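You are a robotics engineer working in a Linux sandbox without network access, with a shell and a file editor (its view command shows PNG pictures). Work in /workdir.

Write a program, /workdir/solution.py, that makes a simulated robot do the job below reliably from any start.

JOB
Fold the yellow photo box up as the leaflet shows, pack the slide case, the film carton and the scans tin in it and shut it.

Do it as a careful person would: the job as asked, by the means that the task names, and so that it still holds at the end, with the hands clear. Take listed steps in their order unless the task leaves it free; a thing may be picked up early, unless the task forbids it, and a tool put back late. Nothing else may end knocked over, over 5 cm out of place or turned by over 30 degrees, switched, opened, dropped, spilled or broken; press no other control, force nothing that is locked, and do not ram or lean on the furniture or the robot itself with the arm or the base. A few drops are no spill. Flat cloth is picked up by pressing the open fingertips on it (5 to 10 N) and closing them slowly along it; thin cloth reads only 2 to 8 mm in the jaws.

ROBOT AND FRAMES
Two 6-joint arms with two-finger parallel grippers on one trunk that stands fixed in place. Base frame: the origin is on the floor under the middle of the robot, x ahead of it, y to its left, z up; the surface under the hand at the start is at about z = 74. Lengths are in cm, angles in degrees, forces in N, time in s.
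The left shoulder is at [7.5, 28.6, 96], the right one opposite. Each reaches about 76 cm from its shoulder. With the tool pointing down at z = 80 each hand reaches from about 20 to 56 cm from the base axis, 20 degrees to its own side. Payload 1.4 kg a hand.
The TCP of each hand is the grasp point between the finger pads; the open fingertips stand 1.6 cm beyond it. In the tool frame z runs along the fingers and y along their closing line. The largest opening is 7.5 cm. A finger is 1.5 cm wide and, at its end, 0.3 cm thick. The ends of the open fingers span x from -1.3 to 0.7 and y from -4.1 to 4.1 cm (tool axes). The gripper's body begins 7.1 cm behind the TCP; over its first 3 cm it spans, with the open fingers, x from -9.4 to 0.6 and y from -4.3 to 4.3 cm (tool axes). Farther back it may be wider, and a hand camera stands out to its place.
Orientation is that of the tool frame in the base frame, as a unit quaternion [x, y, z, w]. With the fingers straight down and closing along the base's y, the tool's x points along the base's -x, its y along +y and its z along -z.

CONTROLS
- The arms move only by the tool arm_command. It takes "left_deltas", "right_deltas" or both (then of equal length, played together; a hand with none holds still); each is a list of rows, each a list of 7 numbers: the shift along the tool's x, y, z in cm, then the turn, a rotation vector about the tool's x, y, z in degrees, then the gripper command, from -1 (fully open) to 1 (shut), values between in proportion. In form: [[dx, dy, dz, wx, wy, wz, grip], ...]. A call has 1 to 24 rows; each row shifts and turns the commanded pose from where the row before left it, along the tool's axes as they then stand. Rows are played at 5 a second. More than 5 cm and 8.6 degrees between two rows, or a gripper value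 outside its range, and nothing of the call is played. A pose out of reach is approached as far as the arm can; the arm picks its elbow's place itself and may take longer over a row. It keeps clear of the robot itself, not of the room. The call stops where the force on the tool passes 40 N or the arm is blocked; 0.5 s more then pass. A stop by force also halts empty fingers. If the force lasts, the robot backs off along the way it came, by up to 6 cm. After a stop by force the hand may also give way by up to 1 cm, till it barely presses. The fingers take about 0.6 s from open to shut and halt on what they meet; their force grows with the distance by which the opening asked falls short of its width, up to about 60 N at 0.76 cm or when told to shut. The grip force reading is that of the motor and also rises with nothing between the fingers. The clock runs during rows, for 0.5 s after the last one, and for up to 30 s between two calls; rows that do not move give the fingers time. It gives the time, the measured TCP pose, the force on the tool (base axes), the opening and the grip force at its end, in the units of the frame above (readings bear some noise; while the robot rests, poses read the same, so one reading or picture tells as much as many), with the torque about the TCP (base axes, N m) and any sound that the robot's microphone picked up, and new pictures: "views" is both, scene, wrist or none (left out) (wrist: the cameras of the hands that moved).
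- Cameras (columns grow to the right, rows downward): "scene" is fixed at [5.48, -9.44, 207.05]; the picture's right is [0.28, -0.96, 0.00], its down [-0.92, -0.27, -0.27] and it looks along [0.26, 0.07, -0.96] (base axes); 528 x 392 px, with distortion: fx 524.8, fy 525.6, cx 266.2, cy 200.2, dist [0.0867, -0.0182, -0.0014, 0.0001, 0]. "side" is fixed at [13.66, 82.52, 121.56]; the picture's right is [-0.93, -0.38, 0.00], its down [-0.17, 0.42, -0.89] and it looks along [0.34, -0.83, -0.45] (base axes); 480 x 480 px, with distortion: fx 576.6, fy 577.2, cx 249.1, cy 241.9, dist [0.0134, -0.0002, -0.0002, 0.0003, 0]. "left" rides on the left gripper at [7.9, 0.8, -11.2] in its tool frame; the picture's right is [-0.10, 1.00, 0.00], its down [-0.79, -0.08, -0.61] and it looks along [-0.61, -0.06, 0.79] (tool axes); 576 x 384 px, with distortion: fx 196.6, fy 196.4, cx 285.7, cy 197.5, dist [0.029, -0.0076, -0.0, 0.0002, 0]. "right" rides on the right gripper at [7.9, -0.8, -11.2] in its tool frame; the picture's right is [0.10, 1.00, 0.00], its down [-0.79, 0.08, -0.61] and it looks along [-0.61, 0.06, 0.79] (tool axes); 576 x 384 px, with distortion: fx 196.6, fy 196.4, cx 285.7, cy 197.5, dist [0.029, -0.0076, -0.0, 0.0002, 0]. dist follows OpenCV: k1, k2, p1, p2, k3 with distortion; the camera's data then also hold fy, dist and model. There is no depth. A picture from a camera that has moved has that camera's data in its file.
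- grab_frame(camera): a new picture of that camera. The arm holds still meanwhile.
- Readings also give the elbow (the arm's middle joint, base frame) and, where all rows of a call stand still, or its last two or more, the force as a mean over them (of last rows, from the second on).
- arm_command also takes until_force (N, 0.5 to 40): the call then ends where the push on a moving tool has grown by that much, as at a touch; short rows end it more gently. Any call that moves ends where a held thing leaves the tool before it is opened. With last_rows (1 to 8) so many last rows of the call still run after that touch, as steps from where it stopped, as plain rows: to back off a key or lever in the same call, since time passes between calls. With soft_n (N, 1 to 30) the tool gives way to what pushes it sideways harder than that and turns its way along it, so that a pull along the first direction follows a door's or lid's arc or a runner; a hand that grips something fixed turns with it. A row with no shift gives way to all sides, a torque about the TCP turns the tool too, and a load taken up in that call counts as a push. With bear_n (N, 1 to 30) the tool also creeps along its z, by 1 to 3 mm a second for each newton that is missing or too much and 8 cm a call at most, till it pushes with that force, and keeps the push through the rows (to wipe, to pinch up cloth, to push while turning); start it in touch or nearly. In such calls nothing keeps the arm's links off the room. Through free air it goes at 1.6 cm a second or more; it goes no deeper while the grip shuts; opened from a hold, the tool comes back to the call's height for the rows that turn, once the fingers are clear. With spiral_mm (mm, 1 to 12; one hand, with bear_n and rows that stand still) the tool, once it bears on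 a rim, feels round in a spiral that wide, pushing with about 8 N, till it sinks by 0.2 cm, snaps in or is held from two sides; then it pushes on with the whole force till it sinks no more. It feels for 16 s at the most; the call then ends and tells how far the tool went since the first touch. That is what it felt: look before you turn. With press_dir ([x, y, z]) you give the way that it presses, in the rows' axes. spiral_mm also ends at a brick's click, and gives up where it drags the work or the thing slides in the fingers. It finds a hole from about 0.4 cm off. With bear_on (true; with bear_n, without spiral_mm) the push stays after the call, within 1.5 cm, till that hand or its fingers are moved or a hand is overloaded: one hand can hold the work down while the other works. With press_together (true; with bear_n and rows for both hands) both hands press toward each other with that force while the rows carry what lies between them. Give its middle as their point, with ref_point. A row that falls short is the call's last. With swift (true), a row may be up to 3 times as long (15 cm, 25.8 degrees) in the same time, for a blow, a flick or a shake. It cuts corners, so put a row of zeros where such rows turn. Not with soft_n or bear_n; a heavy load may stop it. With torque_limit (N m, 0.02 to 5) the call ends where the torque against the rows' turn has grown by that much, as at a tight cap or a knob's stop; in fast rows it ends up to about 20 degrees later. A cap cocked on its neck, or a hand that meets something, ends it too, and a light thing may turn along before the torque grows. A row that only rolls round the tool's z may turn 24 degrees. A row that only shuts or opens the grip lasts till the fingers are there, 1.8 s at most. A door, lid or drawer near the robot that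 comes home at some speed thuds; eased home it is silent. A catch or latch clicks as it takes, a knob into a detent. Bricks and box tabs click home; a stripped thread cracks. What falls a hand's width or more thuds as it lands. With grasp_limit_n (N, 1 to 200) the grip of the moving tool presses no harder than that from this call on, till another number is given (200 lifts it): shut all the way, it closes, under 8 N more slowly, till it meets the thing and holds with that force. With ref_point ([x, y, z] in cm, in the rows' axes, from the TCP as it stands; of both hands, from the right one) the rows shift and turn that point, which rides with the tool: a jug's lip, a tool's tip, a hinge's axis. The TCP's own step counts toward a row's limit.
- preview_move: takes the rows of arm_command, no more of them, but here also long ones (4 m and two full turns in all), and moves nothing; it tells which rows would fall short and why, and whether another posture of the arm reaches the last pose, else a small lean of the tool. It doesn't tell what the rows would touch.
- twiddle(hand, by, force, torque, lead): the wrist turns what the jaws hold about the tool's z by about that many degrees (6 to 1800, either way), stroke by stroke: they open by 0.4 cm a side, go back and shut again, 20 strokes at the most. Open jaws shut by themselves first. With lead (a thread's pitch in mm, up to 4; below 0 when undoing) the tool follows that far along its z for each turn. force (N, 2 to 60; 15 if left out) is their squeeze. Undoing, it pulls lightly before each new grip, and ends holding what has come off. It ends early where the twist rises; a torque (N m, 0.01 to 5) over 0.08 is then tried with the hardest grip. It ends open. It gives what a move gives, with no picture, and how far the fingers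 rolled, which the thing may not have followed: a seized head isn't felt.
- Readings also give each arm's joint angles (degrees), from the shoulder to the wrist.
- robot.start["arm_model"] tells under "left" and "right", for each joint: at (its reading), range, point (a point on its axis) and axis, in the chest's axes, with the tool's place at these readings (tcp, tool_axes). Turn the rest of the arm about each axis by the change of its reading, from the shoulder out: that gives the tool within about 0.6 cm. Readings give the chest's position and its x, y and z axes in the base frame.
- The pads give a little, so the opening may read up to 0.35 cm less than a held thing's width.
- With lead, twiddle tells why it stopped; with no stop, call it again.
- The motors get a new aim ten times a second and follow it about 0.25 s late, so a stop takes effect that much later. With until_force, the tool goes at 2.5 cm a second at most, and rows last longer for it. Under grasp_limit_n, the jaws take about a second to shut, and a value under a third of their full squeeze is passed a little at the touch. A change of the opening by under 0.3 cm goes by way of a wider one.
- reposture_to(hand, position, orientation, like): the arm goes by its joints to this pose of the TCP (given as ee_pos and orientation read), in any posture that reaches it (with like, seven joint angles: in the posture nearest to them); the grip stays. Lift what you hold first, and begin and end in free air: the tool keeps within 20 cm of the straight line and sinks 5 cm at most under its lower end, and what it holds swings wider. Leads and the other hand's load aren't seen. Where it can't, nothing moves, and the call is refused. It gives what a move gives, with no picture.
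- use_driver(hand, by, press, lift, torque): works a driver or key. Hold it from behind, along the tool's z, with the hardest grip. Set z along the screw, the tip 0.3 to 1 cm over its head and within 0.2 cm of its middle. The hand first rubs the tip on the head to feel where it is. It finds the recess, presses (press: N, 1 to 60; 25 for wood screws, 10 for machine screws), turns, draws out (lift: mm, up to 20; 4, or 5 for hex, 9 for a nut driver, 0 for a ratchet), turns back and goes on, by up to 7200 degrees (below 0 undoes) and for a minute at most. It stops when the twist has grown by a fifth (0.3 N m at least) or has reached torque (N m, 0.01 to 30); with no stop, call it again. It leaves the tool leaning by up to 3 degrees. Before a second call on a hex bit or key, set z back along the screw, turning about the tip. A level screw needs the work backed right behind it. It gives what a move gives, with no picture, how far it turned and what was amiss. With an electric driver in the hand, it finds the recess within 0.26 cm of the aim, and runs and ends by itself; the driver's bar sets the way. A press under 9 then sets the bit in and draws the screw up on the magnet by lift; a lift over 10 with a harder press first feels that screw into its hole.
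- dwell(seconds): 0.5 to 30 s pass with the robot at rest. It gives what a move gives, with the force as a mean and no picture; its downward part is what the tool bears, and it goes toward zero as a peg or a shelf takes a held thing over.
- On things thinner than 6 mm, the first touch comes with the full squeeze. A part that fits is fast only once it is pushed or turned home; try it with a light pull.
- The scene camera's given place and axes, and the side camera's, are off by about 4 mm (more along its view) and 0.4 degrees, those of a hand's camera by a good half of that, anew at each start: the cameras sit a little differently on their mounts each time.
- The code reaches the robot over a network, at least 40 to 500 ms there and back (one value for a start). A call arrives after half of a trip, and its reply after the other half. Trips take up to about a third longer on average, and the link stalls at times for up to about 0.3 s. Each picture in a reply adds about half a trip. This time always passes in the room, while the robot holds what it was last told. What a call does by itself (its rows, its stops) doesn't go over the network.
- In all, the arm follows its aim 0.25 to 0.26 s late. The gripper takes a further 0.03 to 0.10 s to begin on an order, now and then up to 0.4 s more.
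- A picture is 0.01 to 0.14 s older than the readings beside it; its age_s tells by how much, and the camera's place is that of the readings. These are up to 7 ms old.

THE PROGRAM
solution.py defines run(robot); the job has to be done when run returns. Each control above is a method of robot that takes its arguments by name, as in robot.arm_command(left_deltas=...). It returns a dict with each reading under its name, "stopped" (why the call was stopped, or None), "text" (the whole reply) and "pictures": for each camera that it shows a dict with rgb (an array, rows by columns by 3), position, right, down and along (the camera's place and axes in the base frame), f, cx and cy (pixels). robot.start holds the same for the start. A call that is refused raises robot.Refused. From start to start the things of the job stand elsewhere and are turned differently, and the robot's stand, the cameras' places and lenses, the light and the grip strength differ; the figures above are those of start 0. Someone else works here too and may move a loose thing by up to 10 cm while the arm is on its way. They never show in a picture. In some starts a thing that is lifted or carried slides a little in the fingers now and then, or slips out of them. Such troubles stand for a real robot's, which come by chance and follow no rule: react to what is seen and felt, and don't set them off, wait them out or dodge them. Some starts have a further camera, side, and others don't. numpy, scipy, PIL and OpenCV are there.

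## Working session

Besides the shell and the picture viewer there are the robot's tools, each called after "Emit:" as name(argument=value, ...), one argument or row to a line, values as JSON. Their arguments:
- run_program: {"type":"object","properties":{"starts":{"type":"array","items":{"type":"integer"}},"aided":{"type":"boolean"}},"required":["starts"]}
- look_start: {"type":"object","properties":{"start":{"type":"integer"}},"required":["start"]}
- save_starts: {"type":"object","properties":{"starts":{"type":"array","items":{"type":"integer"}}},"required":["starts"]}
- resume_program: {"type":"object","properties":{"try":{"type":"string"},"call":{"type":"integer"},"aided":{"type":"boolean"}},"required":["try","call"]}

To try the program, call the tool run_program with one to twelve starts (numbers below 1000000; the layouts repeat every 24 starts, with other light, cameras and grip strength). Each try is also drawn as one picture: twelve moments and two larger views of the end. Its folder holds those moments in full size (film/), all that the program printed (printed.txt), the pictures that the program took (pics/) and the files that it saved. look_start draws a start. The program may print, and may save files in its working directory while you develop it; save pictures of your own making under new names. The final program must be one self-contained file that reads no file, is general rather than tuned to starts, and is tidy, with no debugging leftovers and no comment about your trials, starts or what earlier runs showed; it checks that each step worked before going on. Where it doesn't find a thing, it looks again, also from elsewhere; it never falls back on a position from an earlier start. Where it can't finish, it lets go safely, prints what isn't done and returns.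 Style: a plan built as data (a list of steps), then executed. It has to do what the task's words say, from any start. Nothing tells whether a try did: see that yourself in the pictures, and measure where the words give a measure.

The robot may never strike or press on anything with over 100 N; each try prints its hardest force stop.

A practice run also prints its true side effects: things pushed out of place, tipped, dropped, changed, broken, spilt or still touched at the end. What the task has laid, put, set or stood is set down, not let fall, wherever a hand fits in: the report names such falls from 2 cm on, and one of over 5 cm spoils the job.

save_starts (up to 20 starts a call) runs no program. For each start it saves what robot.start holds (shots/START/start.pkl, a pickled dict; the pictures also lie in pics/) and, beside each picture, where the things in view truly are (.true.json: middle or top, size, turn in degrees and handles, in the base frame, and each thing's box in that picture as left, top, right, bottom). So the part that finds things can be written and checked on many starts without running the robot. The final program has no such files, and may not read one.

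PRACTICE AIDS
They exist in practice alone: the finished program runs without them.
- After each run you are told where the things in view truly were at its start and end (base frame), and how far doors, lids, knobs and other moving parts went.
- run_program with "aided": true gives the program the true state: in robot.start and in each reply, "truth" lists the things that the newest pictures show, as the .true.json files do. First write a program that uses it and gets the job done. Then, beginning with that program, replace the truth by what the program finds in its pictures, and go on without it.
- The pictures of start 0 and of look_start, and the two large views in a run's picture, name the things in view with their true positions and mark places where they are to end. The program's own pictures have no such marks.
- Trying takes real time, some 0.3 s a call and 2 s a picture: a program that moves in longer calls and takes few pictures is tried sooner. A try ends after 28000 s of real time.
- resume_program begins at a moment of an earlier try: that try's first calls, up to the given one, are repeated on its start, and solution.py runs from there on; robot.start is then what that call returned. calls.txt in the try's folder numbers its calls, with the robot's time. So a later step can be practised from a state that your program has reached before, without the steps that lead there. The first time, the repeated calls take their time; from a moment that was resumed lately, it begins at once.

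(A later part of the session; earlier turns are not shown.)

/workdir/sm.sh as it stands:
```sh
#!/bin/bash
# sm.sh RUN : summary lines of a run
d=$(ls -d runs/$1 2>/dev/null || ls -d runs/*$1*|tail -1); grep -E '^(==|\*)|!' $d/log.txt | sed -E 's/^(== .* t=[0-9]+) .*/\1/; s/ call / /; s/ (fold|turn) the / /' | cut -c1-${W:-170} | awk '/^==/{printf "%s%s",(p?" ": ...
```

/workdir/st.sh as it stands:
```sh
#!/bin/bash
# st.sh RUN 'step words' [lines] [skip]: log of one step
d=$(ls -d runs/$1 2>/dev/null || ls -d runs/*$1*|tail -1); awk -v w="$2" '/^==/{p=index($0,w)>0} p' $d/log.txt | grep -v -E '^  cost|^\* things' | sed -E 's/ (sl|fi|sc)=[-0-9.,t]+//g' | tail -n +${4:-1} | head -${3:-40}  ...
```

```bash
cd /workdir; for s in 115 100; do echo "#### $s"; W=150 ./sm.sh 058_start$s | grep -v -E '^\* (things)' | cut -c1-260 | tail -42; done
```

```text
#### 115
* spot sl[35.9 -26.2 0.0]e[0.3 0.1 0.0] fi[29.3 -4.6 -75.9]e[0.1 -0.0 0.1] sc[54.0 -3.2 0.0]e[0.0 0.3 31.0]
* spot sl[35.9 -26.2 0.0]e[0.3 0.1 0.0] fi[23.9 -26.0 -90.0]e[0.1 0.1 0.0] sc[54.0 -3.2 0.0]e[0.0 0.3 31.0]
* carried [37.2 5.4 -0.8]
== lift the edge of the inner wall 138 t=243 == left back ear in 158 t=274 == right back ear in 171 t=298 == left front ear in 183 t=319 == right front ear in 198 t=345 == front wall up 211 t=366 == set the left side upright 225 t=392 == set the right side upr
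278 r a-0.0 I[-0.8 2.4] O[0.2 2.4] r-0 F[-3 -2 4] g1.0 !stopped in row 5 (right hand): the held thing left the tool; the commanded pose is now the mea
279 r a0.1 I[-0.9 2.0] O[0.1 2.0] r0 F[4 2 20] g1.0 !heard: click, click LS=89 RS=89 WT=80 IW=100 B=37.2,5.9,0
* decide 0 FW=89 WT=79 IW=100 
== left wing up 283 t=474 == right wing up 317 t=541
350 l a0.2 I[-2.5 1.0] O[-1.2 2.0] r39 F[-1 2 3] g1.6 !stopped in row 11 (left hand): the force on the tool passed its limit at 49 N (the readings are
== flap up 363 t=626 == back wall up 387 t=661 == pack the slide case 410 t=706
* pack slide case right [-3.6 0.3 90.0] 7.3 tilt 8 skew 0
* spot sl[35.7 -26.3 0.0]e[0.1 -0.0 0.0] fi[23.9 -26.0 -90.0]e[0.1 0.1 0.0] sc[53.9 -3.1 0.0]e[-0.1 0.4 31.0]
* spot sl[33.9 5.6 97.5]e[0.0 0.3 1.5] fi[23.9 -26.0 -90.0]e[0.1 0.1 0.0] sc[53.9 -3.1 0.0]e[-0.1 0.4 31.0]
== pack the film carton 427 t=735
* pack film carton right [3.6 3.4 -180.0] 7.3 tilt 24 skew 0
* spot fi[23.8 -26.0 -90.0]e[-0.0 0.1 0.0] sc[54.0 -3.0 0.0]e[-0.0 0.5 31.0]
* spot fi[41.0 9.3 -174.0]e[-0.1 0.4 0.0] sc[54.0 -3.0 0.0]e[-0.0 0.5 31.0]
== pack the scans tin 444 t=765
* pack scans tin right [3.7 -2.5 60.0] 7.3 tilt 24 skew 0
* spot sc[54.2 -3.1 0.0]e[0.2 0.4 31.0]
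* spot sc[41.3 4.2 66.2]e[-0.0 0.7 30.2]
== shut the lid 459 t=792
* ajar lift 0.11
* decide 2 BW=92 LID=85 FLAP=76 
* ajar lift 1.20
* decide 2 BW=91 LID=87 FLAP=75 
* ajar lift 1.20
* decide 2 BW=93 LID=85 FLAP=76 
* decide 1 BW=51 LID=27 FLAP=60 
* RECOVER ['the flap does not go in']
* RECOVER ['the box was not seen']
* RECOVER ['the box was not seen']
* RECOVER ['the box was not seen']
* RECOVER ['the box was not seen']
* RECOVER ['the box was not seen']
* RECOVER ['the box was not seen']
* RECOVER ['the box was not seen']
* RECOVER ['the box was not seen']
* RECOVER ['the box was not seen']
* RECOVER ['the box was not seen']
== END 680 t=1048
Stopped: the box was not seen. Not done: shut the lid
#### 100
* pack film carton right [3.6 -2.8 -0.0] 7.3 tilt 16 skew 0
* spot fi[37.1 -26.4 -67.5]e[-0.2 1.0 86.5] sc[52.1 -38.4 0.0]e[0.1 -0.6 -67.0]
* pack film carton right [3.6 -2.8 0.0] 7.3 tilt 16 skew 0
* spot fi[37.1 -28.7 -111.1]e[-0.2 -1.3 42.9] sc[52.1 -38.4 0.0]e[0.1 -0.6 -67.0]
* pack film carton right [3.6 -2.8 -180.0] 7.3 tilt 16 skew 0
* spot fi[35.5 -24.6 -66.1]e[-1.8 2.8 87.9] sc[52.1 -38.4 0.0]e[0.1 -0.6 -67.0]
* RECOVER ['the film carton cannot be taken']
* pack film carton right [3.6 -2.8 0.0] 7.3 tilt 16 skew 0
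* spot fi[37.3 -26.5 -64.7]e[-0.0 0.9 89.3] sc[52.1 -38.5 0.0]e[0.1 -0.7 -67.0]
* pack film carton right [3.6 -2.8 0.0] 7.3 tilt 16 skew 0
* spot fi[37.1 -28.7 -109.7]e[-0.2 -1.3 44.3] sc[52.1 -38.5 0.0]e[0.1 -0.7 -67.0]
* pack film carton right [3.6 -2.8 -180.0] 7.3 tilt 16 skew 0
* spot fi[35.5 -24.6 -64.7]e[-1.8 2.8 89.3] sc[52.1 -38.5 0.0]e[0.1 -0.7 -67.0]
* RECOVER ['the film carton cannot be taken']
* pack film carton right [3.6 -2.8 0.0] 7.3 tilt 16 skew 0
* spot fi[37.1 -26.4 -68.9]e[-0.2 1.0 85.1] sc[52.0 -38.5 0.0]e[0.0 -0.7 -67.0]
* pack film carton right [3.6 -2.8 0.0] 7.3 tilt 16 skew 0
* spot fi[37.1 -28.7 -111.1]e[-0.2 -1.3 42.9] sc[52.0 -38.5 0.0]e[0.0 -0.7 -67.0]
* pack film carton right [3.6 -2.8 -180.0] 7.3 tilt 16 skew 0
* spot fi[35.5 -24.7 -67.5]e[-1.8 2.7 86.5] sc[52.0 -38.5 0.0]e[0.0 -0.7 -67.0]
* RECOVER ['the film carton cannot be taken']
* pack film carton right [3.6 -2.8 -0.0] 7.3 tilt 16 skew 0
* RECOVER ['the film carton is not where it was']
* pack film carton right [3.6 -2.8 0.0] 7.3 tilt 16 skew 0
* spot fi[37.1 -26.5 -67.5]e[-0.2 0.9 86.5] sc[52.1 -38.5 0.0]e[0.1 -0.7 -67.0]
* pack film carton right [3.6 -2.8 -0.0] 7.3 tilt 16 skew 0
* spot fi[37.1 -28.8 -111.1]e[-0.2 -1.4 42.9] sc[52.1 -38.5 0.0]e[0.1 -0.7 -67.0]
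* pack film carton right [3.6 -2.8 -180.0] 7.3 tilt 16 skew 0
* spot fi[35.6 -24.6 -64.7]e[-1.7 2.8 89.3] sc[52.1 -38.5 0.0]e[0.1 -0.7 -67.0]
* RECOVER ['the film carton cannot be taken']
* pack film carton right [3.6 -2.8 0.0] 7.3 tilt 16 skew 0
* spot fi[37.1 -26.4 -67.5]e[-0.2 1.0 86.5] sc[52.0 -38.5 0.0]e[0.0 -0.7 -67.0]
* pack film carton right [3.6 -2.8 0.0] 7.3 tilt 16 skew 0
* spot fi[37.0 -28.9 -109.7]e[-0.3 -1.5 44.3] sc[52.0 -38.5 0.0]e[0.0 -0.7 -67.0]
* pack film carton right [3.6 -2.8 -180.0] 7.3 tilt 16 skew 0
* spot fi[35.5 -24.5 -66.1]e[-1.8 2.9 87.9] sc[52.0 -38.5 0.0]e[0.0 -0.7 -67.0]
* RECOVER ['the film carton cannot be taken']
* pack film carton right [3.6 -2.8 0.0] 7.3 tilt 16 skew 0
* spot fi[37.1 -26.5 -67.5]e[-0.2 0.9 86.5] sc[52.0 -38.5 0.0]e[0.0 -0.7 -67.0]
* pack film carton right [3.6 -2.8 -0.0] 7.3 tilt 16 skew 0
== END 759 t=1435
Stopped: the film carton is not where it was. Not done: pack the film carton; pack the scans tin; shut the lid
```

View /workdir/runs/058_start100/film.png

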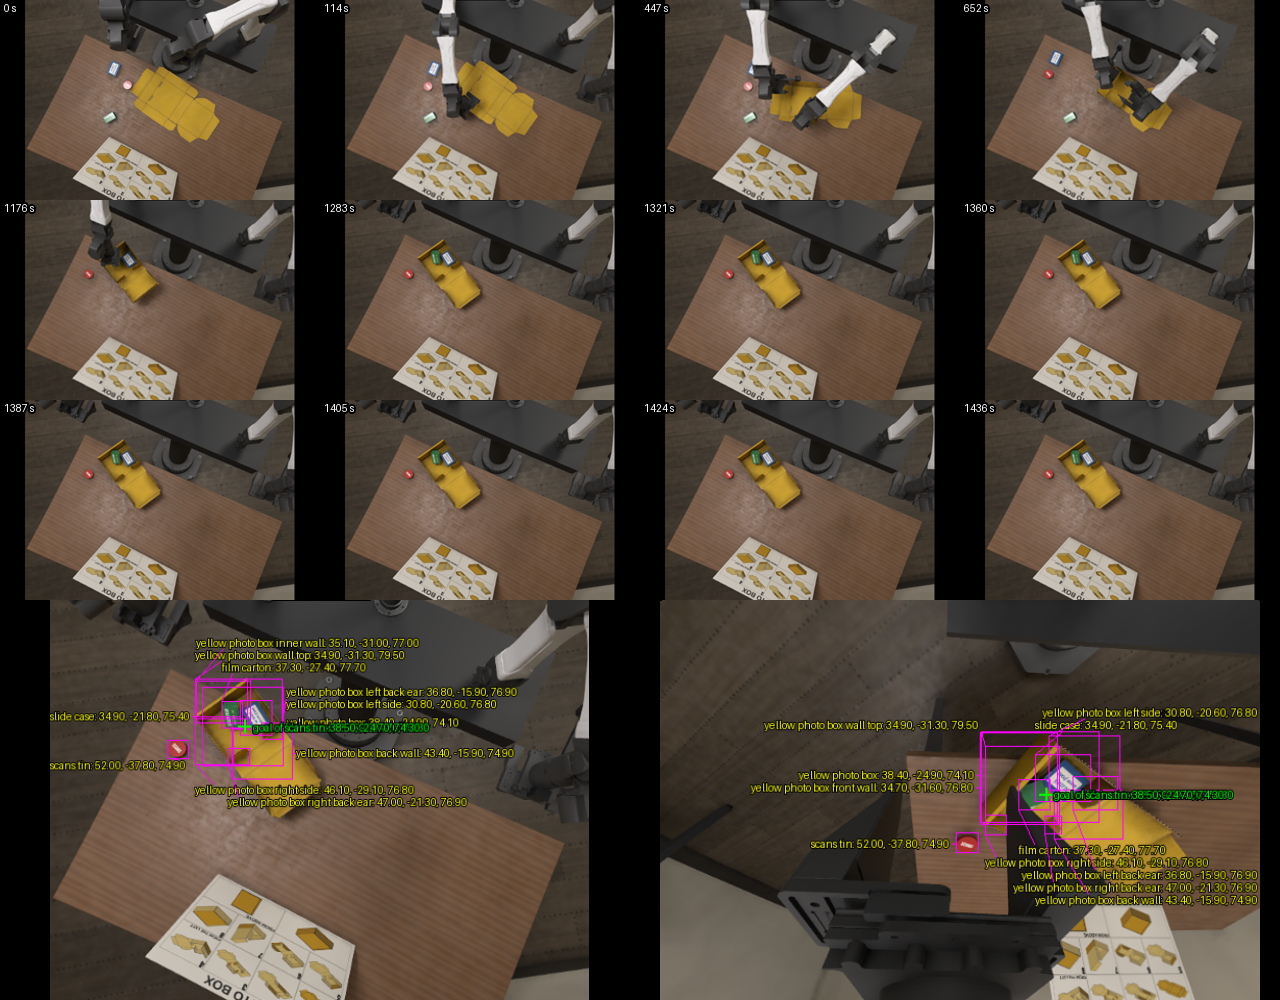

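```bash
cd /workdir; W=170 ./st.sh 058_start100 'pack the film' 90
```

```text
== pack the film carton call 527 t=1059 LS=89 RS=89 LFE=90 RFE=90 LBE=95 RBE=92 FW=90 WT=79 IW=100 BW=37 FLAP=55 LW=92 RW=97
* pack film carton None None None None
* aside film carton right [40.0 -26.0 0.0] 4.8 tilt 48 skew 26
531 r [29.3 -15.1 7.1] F[-1 -0 1] g7.5 
* spot fi[68.9 -16.5 -35.2]e[0.0 0.1 -0.2] sc[52.1 -38.1 0.0]e[0.1 -0.3 -67.0]
533 r [29.4 -14.9 6.5] F[0 0 2] g7.5 
534 r [29.3 -14.9 6.3] F[-2 -1 1] g7.5 
535 r [29.5 -15.1 2.3] F[0 -1 2] g7.5 
536 r [29.5 -14.9 2.3] F[-2 -1 2] g3.8
537 r [2.2 -28.7 6.7] F[0 1 -1] g3.8
538 r [2.2 -28.7 6.2] F[-1 -0 1] g3.8
539 r [2.6 -28.4 2.5] F[0 -0 -2] g3.7
540 r [2.5 -28.4 2.4] F[2 1 -2] g4.8 
541 r [2.1 -28.8 6.9] F[0 1 -2] g4.8 
* spot fi[40.8 -25.7 26.7]e[0.1 -0.3 0.7] sc[52.1 -38.1 0.0]e[0.1 -0.3 -67.0]
* pack film carton right [3.6 3.4 0.0] 7.3 tilt 24 skew 0
544 r [2.9 -28.3 9.3] F[-2 -0 1] g7.5 
* spot fi[40.7 -25.6 26.7]e[0.0 -0.2 0.7] sc[52.1 -38.1 0.0]e[0.1 -0.3 -67.0]
546 r [2.6 -28.3 6.0] F[0 -0 1] g7.5 
547 r [2.7 -28.4 1.9] F[0 -1 1] g7.5 
548 r [2.8 -28.4 1.9] F[-1 0 0] g3.7
549 r [3.6 3.3 9.2] F[-3 -5 -1] g3.7
550 look right moved [-0.0 0.0 0.0] err [0.0 0.1 -0.1] 178
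551 r [3.4 3.2 7.2] F[3 4 0] g3.7
552 r [3.7 3.5 7.4] F[4 5 -1] g3.7
553 r [3.4 3.2 3.8] F[-2 -3 1] g3.7
554 r [3.4 3.2 3.7] F[2 3 8] g3.7 
555 l [-23.7 36.9 21.3] F[-0 0 -0] g3.0 
556 r [3.7 3.5 4.7] F[-3 -2 -1] g3.7
557 r [4.2 3.5 4.7] F[-4 -5 -1] g3.7
558 r [4.1 3.8 4.7] F[-4 -6 -0] g3.7
559 r [4.2 3.8 4.0] F[-3 -4 0] g3.7 B=42.5,2.9,-9
560 r [4.1 3.6 3.6] F[2 4 8] g3.7
561 l [-23.7 36.9 21.3] F[0 -0 1] g3.0 
562 r [4.1 3.6 3.7] F[2 3 4] g3.7 B=42.6,2.9,-9
563 r [4.0 3.6 3.6] F[2 2 10] g3.7 
564 l [-23.7 36.9 21.3] F[0 0 -1] g3.0 
565 r [3.9 3.9 4.1] F[-1 -2 -2] g3.7
566 r [3.3 4.3 4.2] F[2 3 -0] g3.7
567 r [3.5 4.3 4.7] F[1 1 0] g3.7
568 r [3.5 4.1 4.5] F[2 2 0] g3.7
569 r [3.5 4.1 3.8] F[0 2 2] g3.7
570 r [3.5 4.1 3.7] F[-1 1 6] g3.7 
571 l [-23.7 36.9 21.3] F[0 0 0] g3.0 
572 r [3.7 4.1 4.4] F[2 2 -0] g3.7
573 r [4.0 3.5 4.4] F[4 5 -1] g3.7
574 r [4.0 3.7 4.8] F[-0 -1 -1] g3.7
575 r [3.8 3.5 4.6] F[4 4 -0] g3.7
576 r [3.8 3.4 9.0] F[-1 -1 -2] g3.7
577 r [3.0 -28.3 9.3] F[2 3 2] g3.7 B=40.3,-21.2,-18
578 r [3.7 -27.8 7.8] F[-1 2 7] g3.7 B=40.3,-21.3,-18
579 r [3.5 -28.3 7.4] F[1 2 5] g3.7 B=40.1,-22.2,-21
580 r [1.7 -28.9 6.9] F[-1 0 -0] g3.7 B=39.3,-23.1,-25
581 r [1.6 -29.0 5.1] F[2 1 0] g3.7 B=39.2,-23.3,-26
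582 r [1.6 -29.0 4.9] F[-3 0 12] g3.7 
583 l [-23.7 36.9 21.3] F[-0 -0 -0] g3.0
584 r [2.6 -28.6 5.8] F[-0 1 -2] g3.7
585 r [2.8 -29.1 6.0] F[3 1 -1] g3.7
586 r [2.6 -29.3 6.1] F[2 1 -1] g3.7
587 r [2.4 -29.3 5.0] F[-0 -0 3] g3.7
588 r [2.4 -29.4 4.9] F[-4 -2 13] g3.7
589 l [-23.7 36.9 21.3] F[1 1 0] g3.0
590 r [2.6 -29.3 5.8] F[1 -0 -2] g3.7
591 r [2.3 -29.9 5.8] F[2 1 -1] g3.7 B=39.0,-23.8,-27
592 r [2.1 -29.9 4.9] F[1 1 -0] g3.7 B=39.0,-23.9,-27
593 r [2.1 -29.9 4.8] F[-4 -1 12] g3.7 
594 l [-23.7 36.9 21.3] F[-0 0 0] g3.0
595 r [2.4 -29.8 5.8] F[1 0 -1] g3.7
596 r [2.3 -30.4 5.9] F[3 2 -1] g3.7 BW=38 B=38.9,-24.3,-27
597 r [2.1 -30.7 9.2] F[0 0 -2] g3.7 B=38.8,-24.4,-27
598 r [2.2 -29.5 4.9] F[0 -1 3] g3.7
599 r [2.1 -29.5 4.8] F[-3 -1 16] g3.7
600 l [-23.7 36.9 21.3] F[-0 0 1] g3.0
601 r [2.0 -29.5 4.5] F[-0 0 1] g4.8
602 r [2.6 -28.4 9.3] F[0 0 -1] g4.8 
* spot fi[38.1 -27.4 26.7]e[0.3 0.0 -1.3] sc[52.1 -38.1 0.0]e[0.1 -0.3 -67.0]
* pack film carton right [3.6 3.4 0.0] 7.3 tilt 40 skew 0
605 r [0.4 -30.6 9.3] F[-0 1 0] g7.5 
* spot fi[39.3 -26.9 25.3]e[1.5 0.5 -2.7] sc[52.1 -38.1 0.0]e[0.1 -0.3 -67.0]
607 r [1.6 -29.9 6.2] F[-0 -1 2] g7.5 
608 r [2.6 -29.6 2.7] F[-1 0 7] g7.5 
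609 r [1.9 -29.9 2.3] F[-2 0 3] g3.7 B=38.8,-24.4,-28
610 r [3.8 3.6 9.5] F[-1 -2 1] g3.7 BW=12 LID=-3 FLAP=52 LW=86 B=38.8,-24.3,-28
612 r [1.6 -30.1 9.5] F[2 0 -1] g3.7 BW=15
613 r [1.6 -30.0 7.6] F[-0 -1 2] g3.7
614 r [1.7 -29.6 2.3] F[2 0 -2] g3.7 BW=16 B=38.4,-24.9,-29
615 r [1.6 -29.6 2.3] F[-0 0 -3] g4.8
616 r [1.7 -29.9 9.3] F[1 1 -2] g4.8 
* spot fi[39.8 -26.0 -56.2]e[2.5 1.4 -82.2] sc[52.1 -38.1 0.0]e[0.1 -0.3 -67.0]
* pack film carton left [3.6 3.4 0.0] 7.3 tilt 48 skew 0
```

```bash
cd /workdir; cat src/g_kmove.py
```

```text
# ---------------------------------------------------------------- moving the box and the things
class Mover(Worker):
    """Slides the box to where the arms can work on it, and picks up and sets down the things."""

    def fits(self, places, angles=None):
        """Whether the card is clear of the leaflet and, where it stands up, of the robot's beam."""
        rim = self.card(angles, parts=['rim'])[::6]
        p, R = frame(places)
        points = p[:, None] + rim @ transposed(R)
        return (self.leaflet_gap(points) > 1.5).all(1) & ((points[..., 0] > 18) | (rim[:, 2] < 2)).all(1)

    def raised_sides(self):
        return [side for side in ('left side', 'right side') if self.angle(side) > 45]

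    def serves(self, stroke, place, angles=None, limit=BEARABLE - 2):
        """Whether a stroke can be done well with the box at this place, once the things are out of the way."""
        return self.supported(stroke, place) and self.consider(stroke, frame(place), self.things, angles)[0] < limit

    def find_place(self, steps):
        """The place for the box that serves the longest run of the coming steps, with room for error.

        All places are rated roughly, then the best ones in full.  A flat blank is only slid a little, for one step.
        """
        here, states, gains, rated = self.belief['box'], [{}], [], []
        costs, going = norm((PLACES - here) / [20, 20, 45]) + 1.5 * norm((PLACES - MIDST) / [8, 6, 12]), self.fits(PLACES)
        if not self.raised_sides():
            steps, costs, going = steps[:1], norm((PLACES - here) / 3), going & (abs(PLACES[:, 2] - here[2]) <= 2.5)
        for place in self.letdowns:
            costs += 2.5 * (norm((PLACES - place) / [2.5, 3.5, 7]) < 1)
        for k, step in enumerate(steps):
            states.append({**states[-1], **step.leaves})
            cost = np.full(len(PLACES), 25.0)
            going[going] = self.supported(step.stroke, PLACES[going]) & self.fits(PLACES[going], states[-1])
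            if going.any():
                cost[going] = np.minimum(step.stroke.rough_costs(PLACES[going]), 25)
            going &= cost < BEARABLE - 2
            steady = uniform_filter(cost.reshape([len(axis) for axis in AXES]), 3, mode='nearest').ravel()
            gains.append(going * 0.93 ** k * (4 - np.minimum(steady, 12) / 4))
        gains = np.array(gains)
        while gains[0].any():
            i = np.where(gains[0] > 0, costs - gains.sum(0), np.inf).argmin()
            if i in rated:
                return PLACES[i]
            rated.append(i)
            run, passable = 0, self.fits(np.linspace(here, PLACES[i], 6)[2:]).all()
            while (passable and run < len(steps) and gains[run, i]
                   and self.serves(steps[run].stroke, PLACES[i], states[run], BEARABLE - (4.5 if run else 2))):
                run += 1
            if run < len(steps) and gains[run, i]:
                gains[run:, norm((PLACES - PLACES[i]) / [2.5, 3.5, 7]) < 1] = 0
        raise Failed('there is no place for the box where the arms can do that')

    def relocate(self, steps):
        """Clears the things away and slides the box, so that the first of the steps is within reach."""
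        self.let_go()
        self.search(self.loose())
        stroke, here = steps[0].stroke, self.belief['box'].copy()
        stays = self.serves(stroke, here)
        place = here if stays else self.find_place(steps)
        p, R = frame(np.linspace(here, place, 8))
        swept = p[:, None] + self.card()[::5] @ transposed(R)
        arm = self.consider(stroke, frame(place), self.things)[3].reshape(-1, 3)
        busy = cKDTree(np.vstack([*swept, arm[arm[:, 2] < TABLE + 7]])[:, :2])
        for thing in self.loose():
            if busy.query(self.body(thing)[:, :2])[0].min() < 3:
                self.set_aside(thing, busy)
        for _ in range(0 if stays else 4):
            self.carry(place)
            off = norm((self.belief['box'] - place) / [1.5, 1.5, 5 if self.raised_sides() else np.inf])
            if off < 1 and self.serves(stroke, self.belief['box']):
                break
            if off < 0.3:
                self.letdowns.append(place)
                break

    def carry(self, place):
        """Takes the box by a raised side wall and slides it toward a place (x, y, yaw), as far as one grip allows."""
        here = self.belief['box'].copy()
        strokes = [carry_stroke(side, self.angle(side)) for side in self.raised_sides()]
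        for share, limit in ((1, 5), (0.7, 5), (1, BEARABLE), (0.7, BEARABLE), (0.45, BEARABLE), (0.25, BEARABLE)):
            places = np.linspace(here, here + share * (place - here), 5)
            options = [self.grip_for(stroke, hand, places) for stroke in strokes for hand in HANDS]
            cost, hand, i, spheres, stroke = min(options, key=lambda option: option[0], default=[np.inf] * 5)
            if cost < limit:
                break
        else:
            p, R = frame(here)
            way = (place - here) * [1, 1, 0]
            return self.drag(p + grid([-5, 0, 5], [-4, 3, 10], CARD) @ R.T, unit(way) * min(norm(way), 10), 'box')
        stroke.hand, stroke.stance = hand, stroke.stances[i]
        self.make_way(OTHER[hand], spheres)
        self.come_over(stroke)
        self.trace(stroke, stroke.ways[1])
        self.arms.grip(hand, 0.0, rows=4, grasp_limit_n=12)
        p, R, _ = stroke.poses(frame(places[1:, None]), stroke.ways[1])
        self.arms.follow(hand, p, R, speed=10, spin=25, rest=1)
        self.belief.expect('box', places[-1], [0.8, 0.8, 3])
        self.trace(stroke, stroke.ways[::-1], rest=1)
        self.look(hand)

    def grip_for(self, stroke, hand, places):
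        """The best stance in which the hand can take the box through places: cost, hand, stance, spheres, stroke."""
        p, R, _ = stroke.poses(frame(places[0]), stroke.ways, stroke.stances)
        numbers, costs, _ = postures(hand, p, R, 4.5, stroke.costs, self.room(stroke.touched))
        p, R, _ = stroke.poses(frame(places), stroke.ways[1], stroke.stances[numbers])
        room = self.room([*PANELS, *self.things])
        cost, _, i, spheres, _ = choose(p, R, np.full(len(places), 4.5), costs, room, hands=[hand])
        return cost, hand, None if i is None else numbers[i], spheres, stroke

    def drag(self, spots, way, what):
        """Presses the shut fingertips on one of the spots and slides the box or the thing under them along a way."""
        spot, tilt, bearing, twist = grid(range(len(spots)), [0, 20, 35, 48], range(0, 360, 30), range(0, 360, 45)).T
        R = turn(np.c_[cosd(bearing), sind(bearing), 0 * bearing], tilt) @ turn(Z, twist) @ DOWN
        p = (spots[spot.astype(int)] - R @ (TIP * Z))[:, None] + [5 * Z, 0 * Z, way / 2, way]
        R = np.repeat(R[:, None], 4, 1)
        _, hand, i, spheres, _ = choose(p, R, np.zeros(4), (tilt / 25) ** 2, self.room(PANELS if what == 'box' else [what]))
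        if hand is None:
            raise Failed('it cannot be reached')
        p, R = p[i], R[i]
        self.make_way(OTHER[hand], spheres)
        self.go(hand, p[0], R[0])
        self.arms.grip(hand, 0.0, rows=3, grasp_limit_n=25)
        self.arms.settle(hand, p[1] + Z, R[1])
        pushes = np.outer([0, 3, 3], unit(way)) - 9 * Z
        self.arms.follow(hand, p[1:], R[1:], pushes=pushes, points=p[1:] + R[1:] @ (TIP * Z), speed=4)
        self.arms.follow(hand, p[3] + 6 * Z, R[3], rest=1)
        if what == 'box':
            self.belief.expect('box', self.belief['box'] + way, [2, 2, 8])
            self.look(hand)
        else:
            self.search([what])

    def set_aside(self, thing, busy):
        """Puts a thing on a free spot of the table, away from the busy points and handy for the right hand."""
        spots, radius = grid(np.arange(24, 62, 2.0), np.arange(-50, 50, 2.0), 0), norm(thing.size[:2]) / 2
        for _ in range(4):
            others = [norm((spots - other.place)[:, :2]) for other in self.loose() if other is not thing]
            spare = np.array([busy.query(spots[:, :2])[0] - 1.5, -self.table.outside(spots), self.leaflet_gap(spots) - 2.5,
                              np.min(others, 0, initial=99) - 4.5 + 0 * spots[:, 0]]) - radius
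            costs = np.maximum(2.5 - spare, 0).sum(0) + np.maximum(8 - spare[0], 0) / 2.5
            costs += norm((spots - thing.place)[:, :2]) / 30
            costs += norm((spots - HANDY) / 16) + np.maximum(norm(spots - [6, -30, 0]) - 44, 0) / 2
            good = np.flatnonzero((spare > 0).all(0))
            best = good[np.argsort(costs[good])][:120]
            spot, yaw = grid(np.r_[best[:6], best[6::5]], np.arange(0, 360, 30)).T
            if not len(best):
                break
            if self.transfer(thing, spots[spot.astype(int)] + np.outer(yaw, Z), costs[spot.astype(int)]):
                return
            self.drag(thing.at(thing.place, thing.size * Z), self.free_way(thing), thing)
        raise Failed(f'the {thing.name} cannot be moved out of the way')

    def free_way(self, thing):
        """A way along which a thing can be slid to where it lies freer and handier."""
        length, bearing = grid([4, 9], np.arange(0, 360, 20)).T
        ways, (p, R) = length[:, None] * np.c_[cosd(bearing), sind(bearing), 0 * bearing], self.belief.box()
        others = [self.body(other) for other in self.things if other is not thing]
        tree, ends = cKDTree(np.vstack([p + self.card() @ R.T, *others])[:, :2]), thing.place + ways
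        gaps = tree.query(thing.at(np.linspace(thing.place, ends, 4, axis=1), thing.body[::5])[..., :2])[0].min(-1)
        safe = (gaps.min(1) > min(gaps[0, 0], 2) - 0.5) & (self.table.outside(ends) < -5) & (self.leaflet_gap(ends) > 6)
        if not safe.any():
            raise Failed(f'the {thing.name} cannot be reached')
        return ways[np.where(safe, np.maximum(5 - gaps[:, -1], 0) + norm((ends - HANDY)[:, :2]) / 4, np.inf).argmin()]

    def plan_transfer(self, thing, targets, costs, floor):
        """The cheapest way to take a thing to one of the targets: hand, grasp, target, carrying height and spheres."""
        gp, gR, skew, grasp_costs = grasps(thing)
        room, best, width = self.room([thing], slack=0.7), (np.inf,) + (None,) * 5, thing.size[1]
        targets = np.c_[targets[:, :2], thing.place[2] + (targets[:, 2] - thing.place[2] + 180) % 360 - 180]
        routes = np.linspace(thing.place, targets, 9, axis=1)
        p, R = frame(thing.place)
        pick = p + apply(R, gp), R @ gR
        gaps, needed = room.opening(*pick), np.where(skew, np.inf if floor else OPEN, width + 1.3)
        grasp_costs += np.where(gaps >= needed, 0.8 * (OPEN - gaps), np.inf)
        for height in (7.3, 12) if floor else (4.8, 7.3, 12):
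            clear = np.flatnonzero(room.tree.query(thing.at(routes, thing.body[::23], height))[0].min((1, 2)) > 0.9)
            for hand in HANDS:
                p, R = pick[0][:, None] + np.outer([height, 0], Z), np.repeat(pick[1][:, None], 2, 1)
                numbers, pick_costs = (part[:26] for part in postures(hand, p, R, width + 1.3, grasp_costs, room)[:2])
                if not len(numbers) * len(clear):
                    continue
                p, R = frame(routes[clear][:, None, [0, 4, 8, 8]])
                p, R = p + apply(R, gp[numbers, None]) + np.outer([height] * 3 + [floor], Z), R @ gR[numbers, None]
                tight = np.array([[room.opening(ends + lift * Z, axes) for ends, axes in zip(p[:, :, 3], R[:, :, 3])]
                                  for lift in (0, 0.8)]) < width + 0.6
                total = costs[clear, None] + pick_costs + np.where(tight[1], np.inf, 2 * tight[0])
                p, R = p.reshape(-1, 4, 3), R.reshape(-1, 4, 3, 3)
                cost, _, i, spheres, _ = choose(p, R, np.full(4, width + 1), total.ravel(), room, hands=[hand])
                if cost < best[0]:
                    g = numbers[i % len(numbers)]
                    best = cost, hand, (gp[g], gR[g], skew[g]), routes[clear[i // len(numbers)], -1], height, spheres
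            if best[1]:
                break
        return best[1:]

    def transfer(self, thing, targets, costs, floor=0.0):
        """Picks a thing up and sets it down at the best of the targets (x, y, yaw); gives False if none can be reached.

        If it cannot be set down there after all, it is put back.
        """
        def pose(places, lift):
            p, R = frame(places)
            return p + R @ grasp[0] + lift * Z, R @ grasp[1]

        def land(place, floor):
            self.arms.settle(hand, *pose(place, min(height - 0.7, 5.5)))
            for _ in range(3):
                self.keeps(hand, thing)
                above = self.lower(hand, *pose(place, floor))
                if above < 1.3:
                    return place
                self.arms.follow(hand, *pose(place, floor + above + 1))
                place = place + 0.7 * self.way_out(thing, place, above)
                self.arms.settle(hand, *pose(place, floor + above + 1))
            self.arms.follow(hand, *pose(place, height))

        for _ in range(3):
            hand, grasp, target, height, spheres = self.plan_transfer(thing, targets, costs, floor)
            if hand is None:
                return False
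            planned, box = thing.place, self.belief['box'].copy()
            self.make_way(OTHER[hand], spheres)
            self.go(hand, *pose(planned, height))
            self.arms.grip(hand, OPEN, rows=4)
            self.spot(hand, thing)
            start, lying = thing.place, CARD * self.in_box(thing.place)
            gap = self.room([thing]).opening(*pose(start, lying))
            if norm((thing.place - planned) / [3, 3, 20]) < 1 and gap > thing.size[1] + 0.8:
                break
        else:
            raise Failed(f'the {thing.name} cannot be taken')
        self.arms.settle(hand, *pose(start, max(thing.size[2] + 0.3, 5.5 * (gap < OPEN))), gap)
        self.arms.follow(hand, *pose(start, lying), speed=4, rest=1)
        self.arms.grip(hand, 0.0, rows=6, grasp_limit_n=22)
        width = self.arms.gap(hand)
        if not -0.35 < width - thing.size[1] < 0.08 + 0.07 * abs(grasp[2]):
            self.arms.shun(hand)
            self.arms.grip(hand, gap, rows=4)
            self.arms.follow(hand, *pose(start, height))
            raise Failed(f'the jaws have not taken the {thing.name} well')
        route, place = np.linspace(start, target, 7), None
        self.arms.follow(hand, *pose(route, height), speed=10, spin=30, rest=1)
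        self.keeps(hand, thing)
        if not floor:
            place = land(target, floor)
        elif self.stays(hand):
            place = land(self.in_room(self.in_box_frame(target, box)), floor)
        if place is None:
            self.arms.shun(hand)
            self.arms.follow(hand, *pose(route[::-1], height), speed=10, spin=30)
            place = land(start, lying)
        if place is None:
            place = start
            self.lower(hand, *pose(place, lying))
        self.arms.grip(hand, min(width + 1.1, OPEN), rows=4)
        self.arms.follow(hand, *pose(place, height), rest=1)
        thing.place = place
        self.spot(hand, thing)
        return True

    def stays(self, hand):
        """Whether the hand's camera shows the box about where it was."""
        try:
            self.confirm(hand)
        except Failed:
            return False
        return True

    def lower(self, hand, p, R):
        """Goes down toward a pose until what the hand holds bears on something; gives the height that is left."""
        for _ in range(4):
            stopped = self.arms.follow(hand, p - 0.6 * Z, R, speed=2.5, rest=1, until_force=7.0)
            above = (self.arms.pose(hand)[0] - p)[2]
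            if above < 0.5 or not stopped:
                break
            self.arms.shift(hand, -0.5 * Z, speed=2)
            self.arms.wait(0.5)
            if above - (self.arms.pose(hand)[0] - p)[2] < 0.2:
                break
        return (self.arms.pose(hand)[0] - p)[2]

    def way_out(self, thing, place, above):
        """Which way a thing has to go that has come to rest so far above the floor."""
        outline = Outline(thing.at(place, thing.corners))
        others = [self.body(other) for other in self.things if other is not thing and other.size[2] > above - 0.8]
        p, R = self.belief.box()
        card = self.card()
        points = np.vstack([*others, p + card[card[:, 2] > 1] @ R.T])
        return unit((place - points[outline.outside(points).argmin()]) * [1, 1, 0])

    def keeps(self, hand, thing):
        if self.arms.gap(hand) < thing.size[1] - 0.85:
            raise Failed(f'the {thing.name} slipped out of the jaws')

    def in_box_frame(self, place, box=None):
        box = self.belief['box'] if box is None else box
        return (place - box) @ turn(Z, box[2])

    def in_room(self, places):
        return self.belief['box'] + places @ self.belief.box()[1].T

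    def in_box(self, place):
        return (abs(self.in_box_frame(place)[:2]) < [8.65, 7.65]).all()

    def spot(self, hand, thing):
        """Takes a close look at a thing through the camera of the hand that is over it."""
        view = self.view(hand)
        self.belief.fit(view)
        view.eye, view.axes = self.belief.camera(view)
        eye, axes = self.belief.camera_in_box(view)

        def behind_card(rays):
            depth = card_depth(panel_poses(self.belief.angles()), eye, rays @ axes.T)
            return np.isfinite(depth) & (eye[2] + np.nan_to_num(depth, posinf=0) * (rays @ axes[2]) > thing.size[2] + 0.4)

        hidden = view.mask(behind_card, 3)
        for other in self.things:
            if other is not thing and other.packed is not None:
                pixels = view.project(view.local(self.body(other)))
                if np.isfinite(pixels).all():
                    cv2.fillConvexPoly(hidden, cv2.convexHull(pixels.astype(np.int32)), 1.0)
        place, merit = thing.fit(Colours(view, self.things), thing.place, 3, CARD * self.in_box(thing.place), hidden)
        if merit < 0.3:
            raise Failed(f'the {thing.name} is not where it was')
        thing.place = place

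    def slots(self, thing):
        """Free places for a thing in the box frame and their costs; the slots may be mirrored either way."""
        places = grid(np.arange(-5, 5.05, 0.1), np.arange(-4, 4.6, 0.1), thing.slot[2])
        packed = [other for other in self.things if other.packed is not None]

        def misplaced(thing, places, mirror):
            return norm((places - thing.slot * mirror - [0, 0.3, 0])[..., :2]) ** 2

        mirrors = grid([-1, 1], [-1, 1], 1)
        misfits = np.array([sum(misplaced(other, other.packed, mirror) for other in packed) for mirror in mirrors])
        mirrors = mirrors[misfits < misfits.min() + 6]
        costs = np.min([3 * misplaced(thing, places, mirror) + 1 - mirror[1] for mirror in mirrors], 0)
        beyond = (abs(thing.at(places, thing.corners)[..., :2] - [0, 0.3]) - [6.7, 5.4]).max((1, 2))
        costs += np.where((beyond < 0.8) & (costs < 8), 12 * np.maximum(beyond, 0) ** 2, np.inf)
        for other in packed:
            theirs = other.at(other.packed, other.corners)
            apart = np.maximum(Outline(theirs).beyond(thing.at(places, thing.corners)),
                               Outline(thing.corners).beyond((theirs - places[:, None] * [1, 1, 0]) @ turn(Z, places[:, 2])))
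            costs += np.where(apart > 0.3, 12 * np.maximum(1.4 - apart, 0) ** 2, np.inf)
        picked = []
        for i in np.argsort(costs)[:np.isfinite(costs).sum()]:
            if len(picked) < 24 and all(norm((places[i] - places[j]) / [1, 1, 45]) > 0.55 for j in picked):
                picked.append(i)
        if not picked:
            raise Failed(f'there is no room in the box for the {thing.name}')
        which, yaw = grid(picked, np.arange(0, 360, 30 if thing.round else 180)).T
        return places[which.astype(int)] + np.outer(yaw, Z), costs[which.astype(int)]

    def pack(self, thing):
        """Sets a thing down on the floor of the box, by way of a handier spot on the table if need be."""
        self.let_go()
        self.watch(self.view('scene'))
        for _ in range(5):
            self.within_reach(pack_stroke(), self.things)
            places, costs = self.slots(thing)
            moved = self.transfer(thing, self.in_room(places), costs, CARD)
            reach = abs(thing.at(self.in_box_frame(thing.place), thing.corners)[:, :2] - [0, 0.3])
            if (reach < ([7.4, 6.3] if moved else [8.1, 6.8])).all():
                thing.packed = self.in_box_frame(thing.place)
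                return
            if not moved:
                p, R = self.belief.box()
                self.set_aside(thing, cKDTree((p + self.card()[::5] @ R.T)[:, :2]))
        raise Failed(f'the {thing.name} does not lie well in the box')
```

```bash
cd /workdir; W=170 ./st.sh 058_start100 'pack the slide' 50; ls runs/058_start100/pics | awk -F_ '$1>=500 && $1<=612' | tr '\n' ' '; ls runs/058_start100/film; cat dev/tap.py | head -80
```

```text
== pack the slide case call 507 t=1019 LS=89 RS=89 LFE=90 RFE=90 LBE=95 RBE=92 FW=90 WT=80 IW=100 BW=36 FLAP=55 LW=92 RW=97
* pack slide case right [-3.6 0.3 90.0] 7.3 tilt 8 skew 0
513 r [6.3 -40.8 7.9] F[-1 0 0] g7.5 
* spot sl[42.0 -38.2 1.4]e[-0.2 -0.2 0.4] fi[68.9 -16.7 -35.2]e[0.0 -0.1 -0.2] sc[52.1 -38.2 0.0]e[0.1 -0.4 -67.0]
515 r [6.1 -41.0 3.0] F[0 1 1] g7.5 
516 r [6.2 -40.9 3.0] F[-4 -1 1] g7.5 
517 r [6.1 -40.7 3.1] F[-2 0 1] g7.5 
518 r [6.1 -41.0 0.5] F[-0 0 2] g7.5 
519 r [6.2 -40.9 0.5] F[-0 -0 2] g5.5 
520 r [-2.1 -6.7 8.0] F[-4 -3 -1] g5.5
521 r [-3.8 0.1 8.0] F[-3 -5 -1] g5.5
522 look right moved [0.1 -0.2 0.4] err [-0.1 -0.0 -0.0] 283 WT:75>75(80)
523 r [-3.5 0.1 6.2] F[-3 -3 0] g5.5
524 r [-3.5 0.1 0.6] F[0 -0 2] g5.5
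525 r [-3.5 0.1 0.6] F[0 -1 -1] g6.5 WT=79 BW=37 B=42.5,2.8,-9
526 r [-3.5 -0.0 7.8] F[0 0 -2] g6.5 
* spot sl[38.8 3.9 82.4]e[0.0 -0.0 0.4] fi[68.9 -16.7 -35.2]e[0.0 -0.1 -0.2] sc[52.1 -38.2 0.0]e[0.1 -0.4 -67.0]
505_left.json 505_left.png 513_left.json 513_left.png 521_left.json 521_left.png 524_scene.json 524_scene.png 527_right.json 527_right.png 532_right.json 532_right.png 535_right.json 535_right.png 543_left.json 543_left.png 558_left.json 558_left.png 559_scene.json 559_scene.png 565_right.json 565_right.png 573_right.json 573_right.png 578_right.json 578_right.png 579_scene.json 579_scene.png 583_right.json 583_right.png 593_right.json 593_right.png 596_right.json 596_right.png 601_right.json 601_right.png 00_0s.png
01_114s.png
02_447s.png
03_652s.png
04_1176s.png
05_1283s.png
06_1321s.png
07_1360s.png
08_1387s.png
09_1405s.png
10_1424s.png
11_1436s.png

# ======== development tap (not part of the final program)
import pickle,time as _time
np.set_printoptions(suppress=True,precision=2,linewidth=200)
LOG=open('log.txt','w')
def log(*a): print(*a,file=LOG,flush=True)
SHORT={'left side':'LS','right side':'RS','left front ear':'LFE','right front ear':'RFE','left back ear':'LBE','right back ear':'RBE','front wall':'FW','wall top':'WT','inner wall':'IW','back wall':'BW','lid':'LID','flap':'FLAP','left wing':'LW','right wing':'RW'}
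def things(r):
    t=r.get('truth') or []
    if isinstance(t,dict): t=t['things']
    return {x['name'].replace('yellow photo box ','').replace('lid wing','wing').replace('lid flap','flap'):x for x in t}
def f1(v): return '['+' '.join(f'{x:.1f}' for x in v)+']'
def f2(v): return '['+' '.join(f'{x:.2f}' for x in v)+']'
class Tap:
    def __init__(s,robot):
        s.r=robot; s.start=robot.start; s.Refused=robot.Refused; s.n=0; s.rec=[]; s.T=things(robot.start); s.shown={}; s.t0=_time.time(); s.hook=None; s.keep(('start',{}),robot.start)
    def keep(s,call,r):
        s.rec.append((call,{k:({c:{a:b for a,b in p.items() if a!='rgb'} for c,p in v.items()} if k=='pictures' else v) for k,v in r.items()}))
        if s.n%10==0: s.save()
    def save(s): pickle.dump(s.rec,open('rec.pkl','wb'))
    def changes(s):
        now={SHORT[n]:f"{s.T[n]['now']:.0f}".replace('-0','0') for n in SHORT if n in s.T}
        b=s.T.get('yellow photo box')
        if b: now['B']=f"{b['centre'][0]},{b['centre'][1]},{b['yaw']:.0f}"+(f",z{b['centre'][2]}" if abs(b['centre'][2]-74.1)>.15 else '')+(f",t{b['tilt']}" if b['tilt'] else '')
        for n in ('slide case','film carton','scans tin'):
            t=s.T.get(n)
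            if t: now[n[:2]]=','.join(f'{v:.1f}' for v in t['centre'])+f",{t['yaw']:.0f}"+(f",t{t['tilt']}" if t['tilt'] else '')
        out=' '.join(f'{k}={v}' for k,v in now.items() if s.shown.get(k,'0')!=v); s.shown=now; return out
    def __getattr__(s,name):
        def call(**k):
            s.n+=1
            try: r=getattr(s.r,name)(**k)
            except s.Refused as e: log(s.n,'REFUSED',name,e); raise
            s.T.update(things(r)); s.keep((name,k),r)
            if s.hook: s.hook(name,k,r)
            return r
        return call
```

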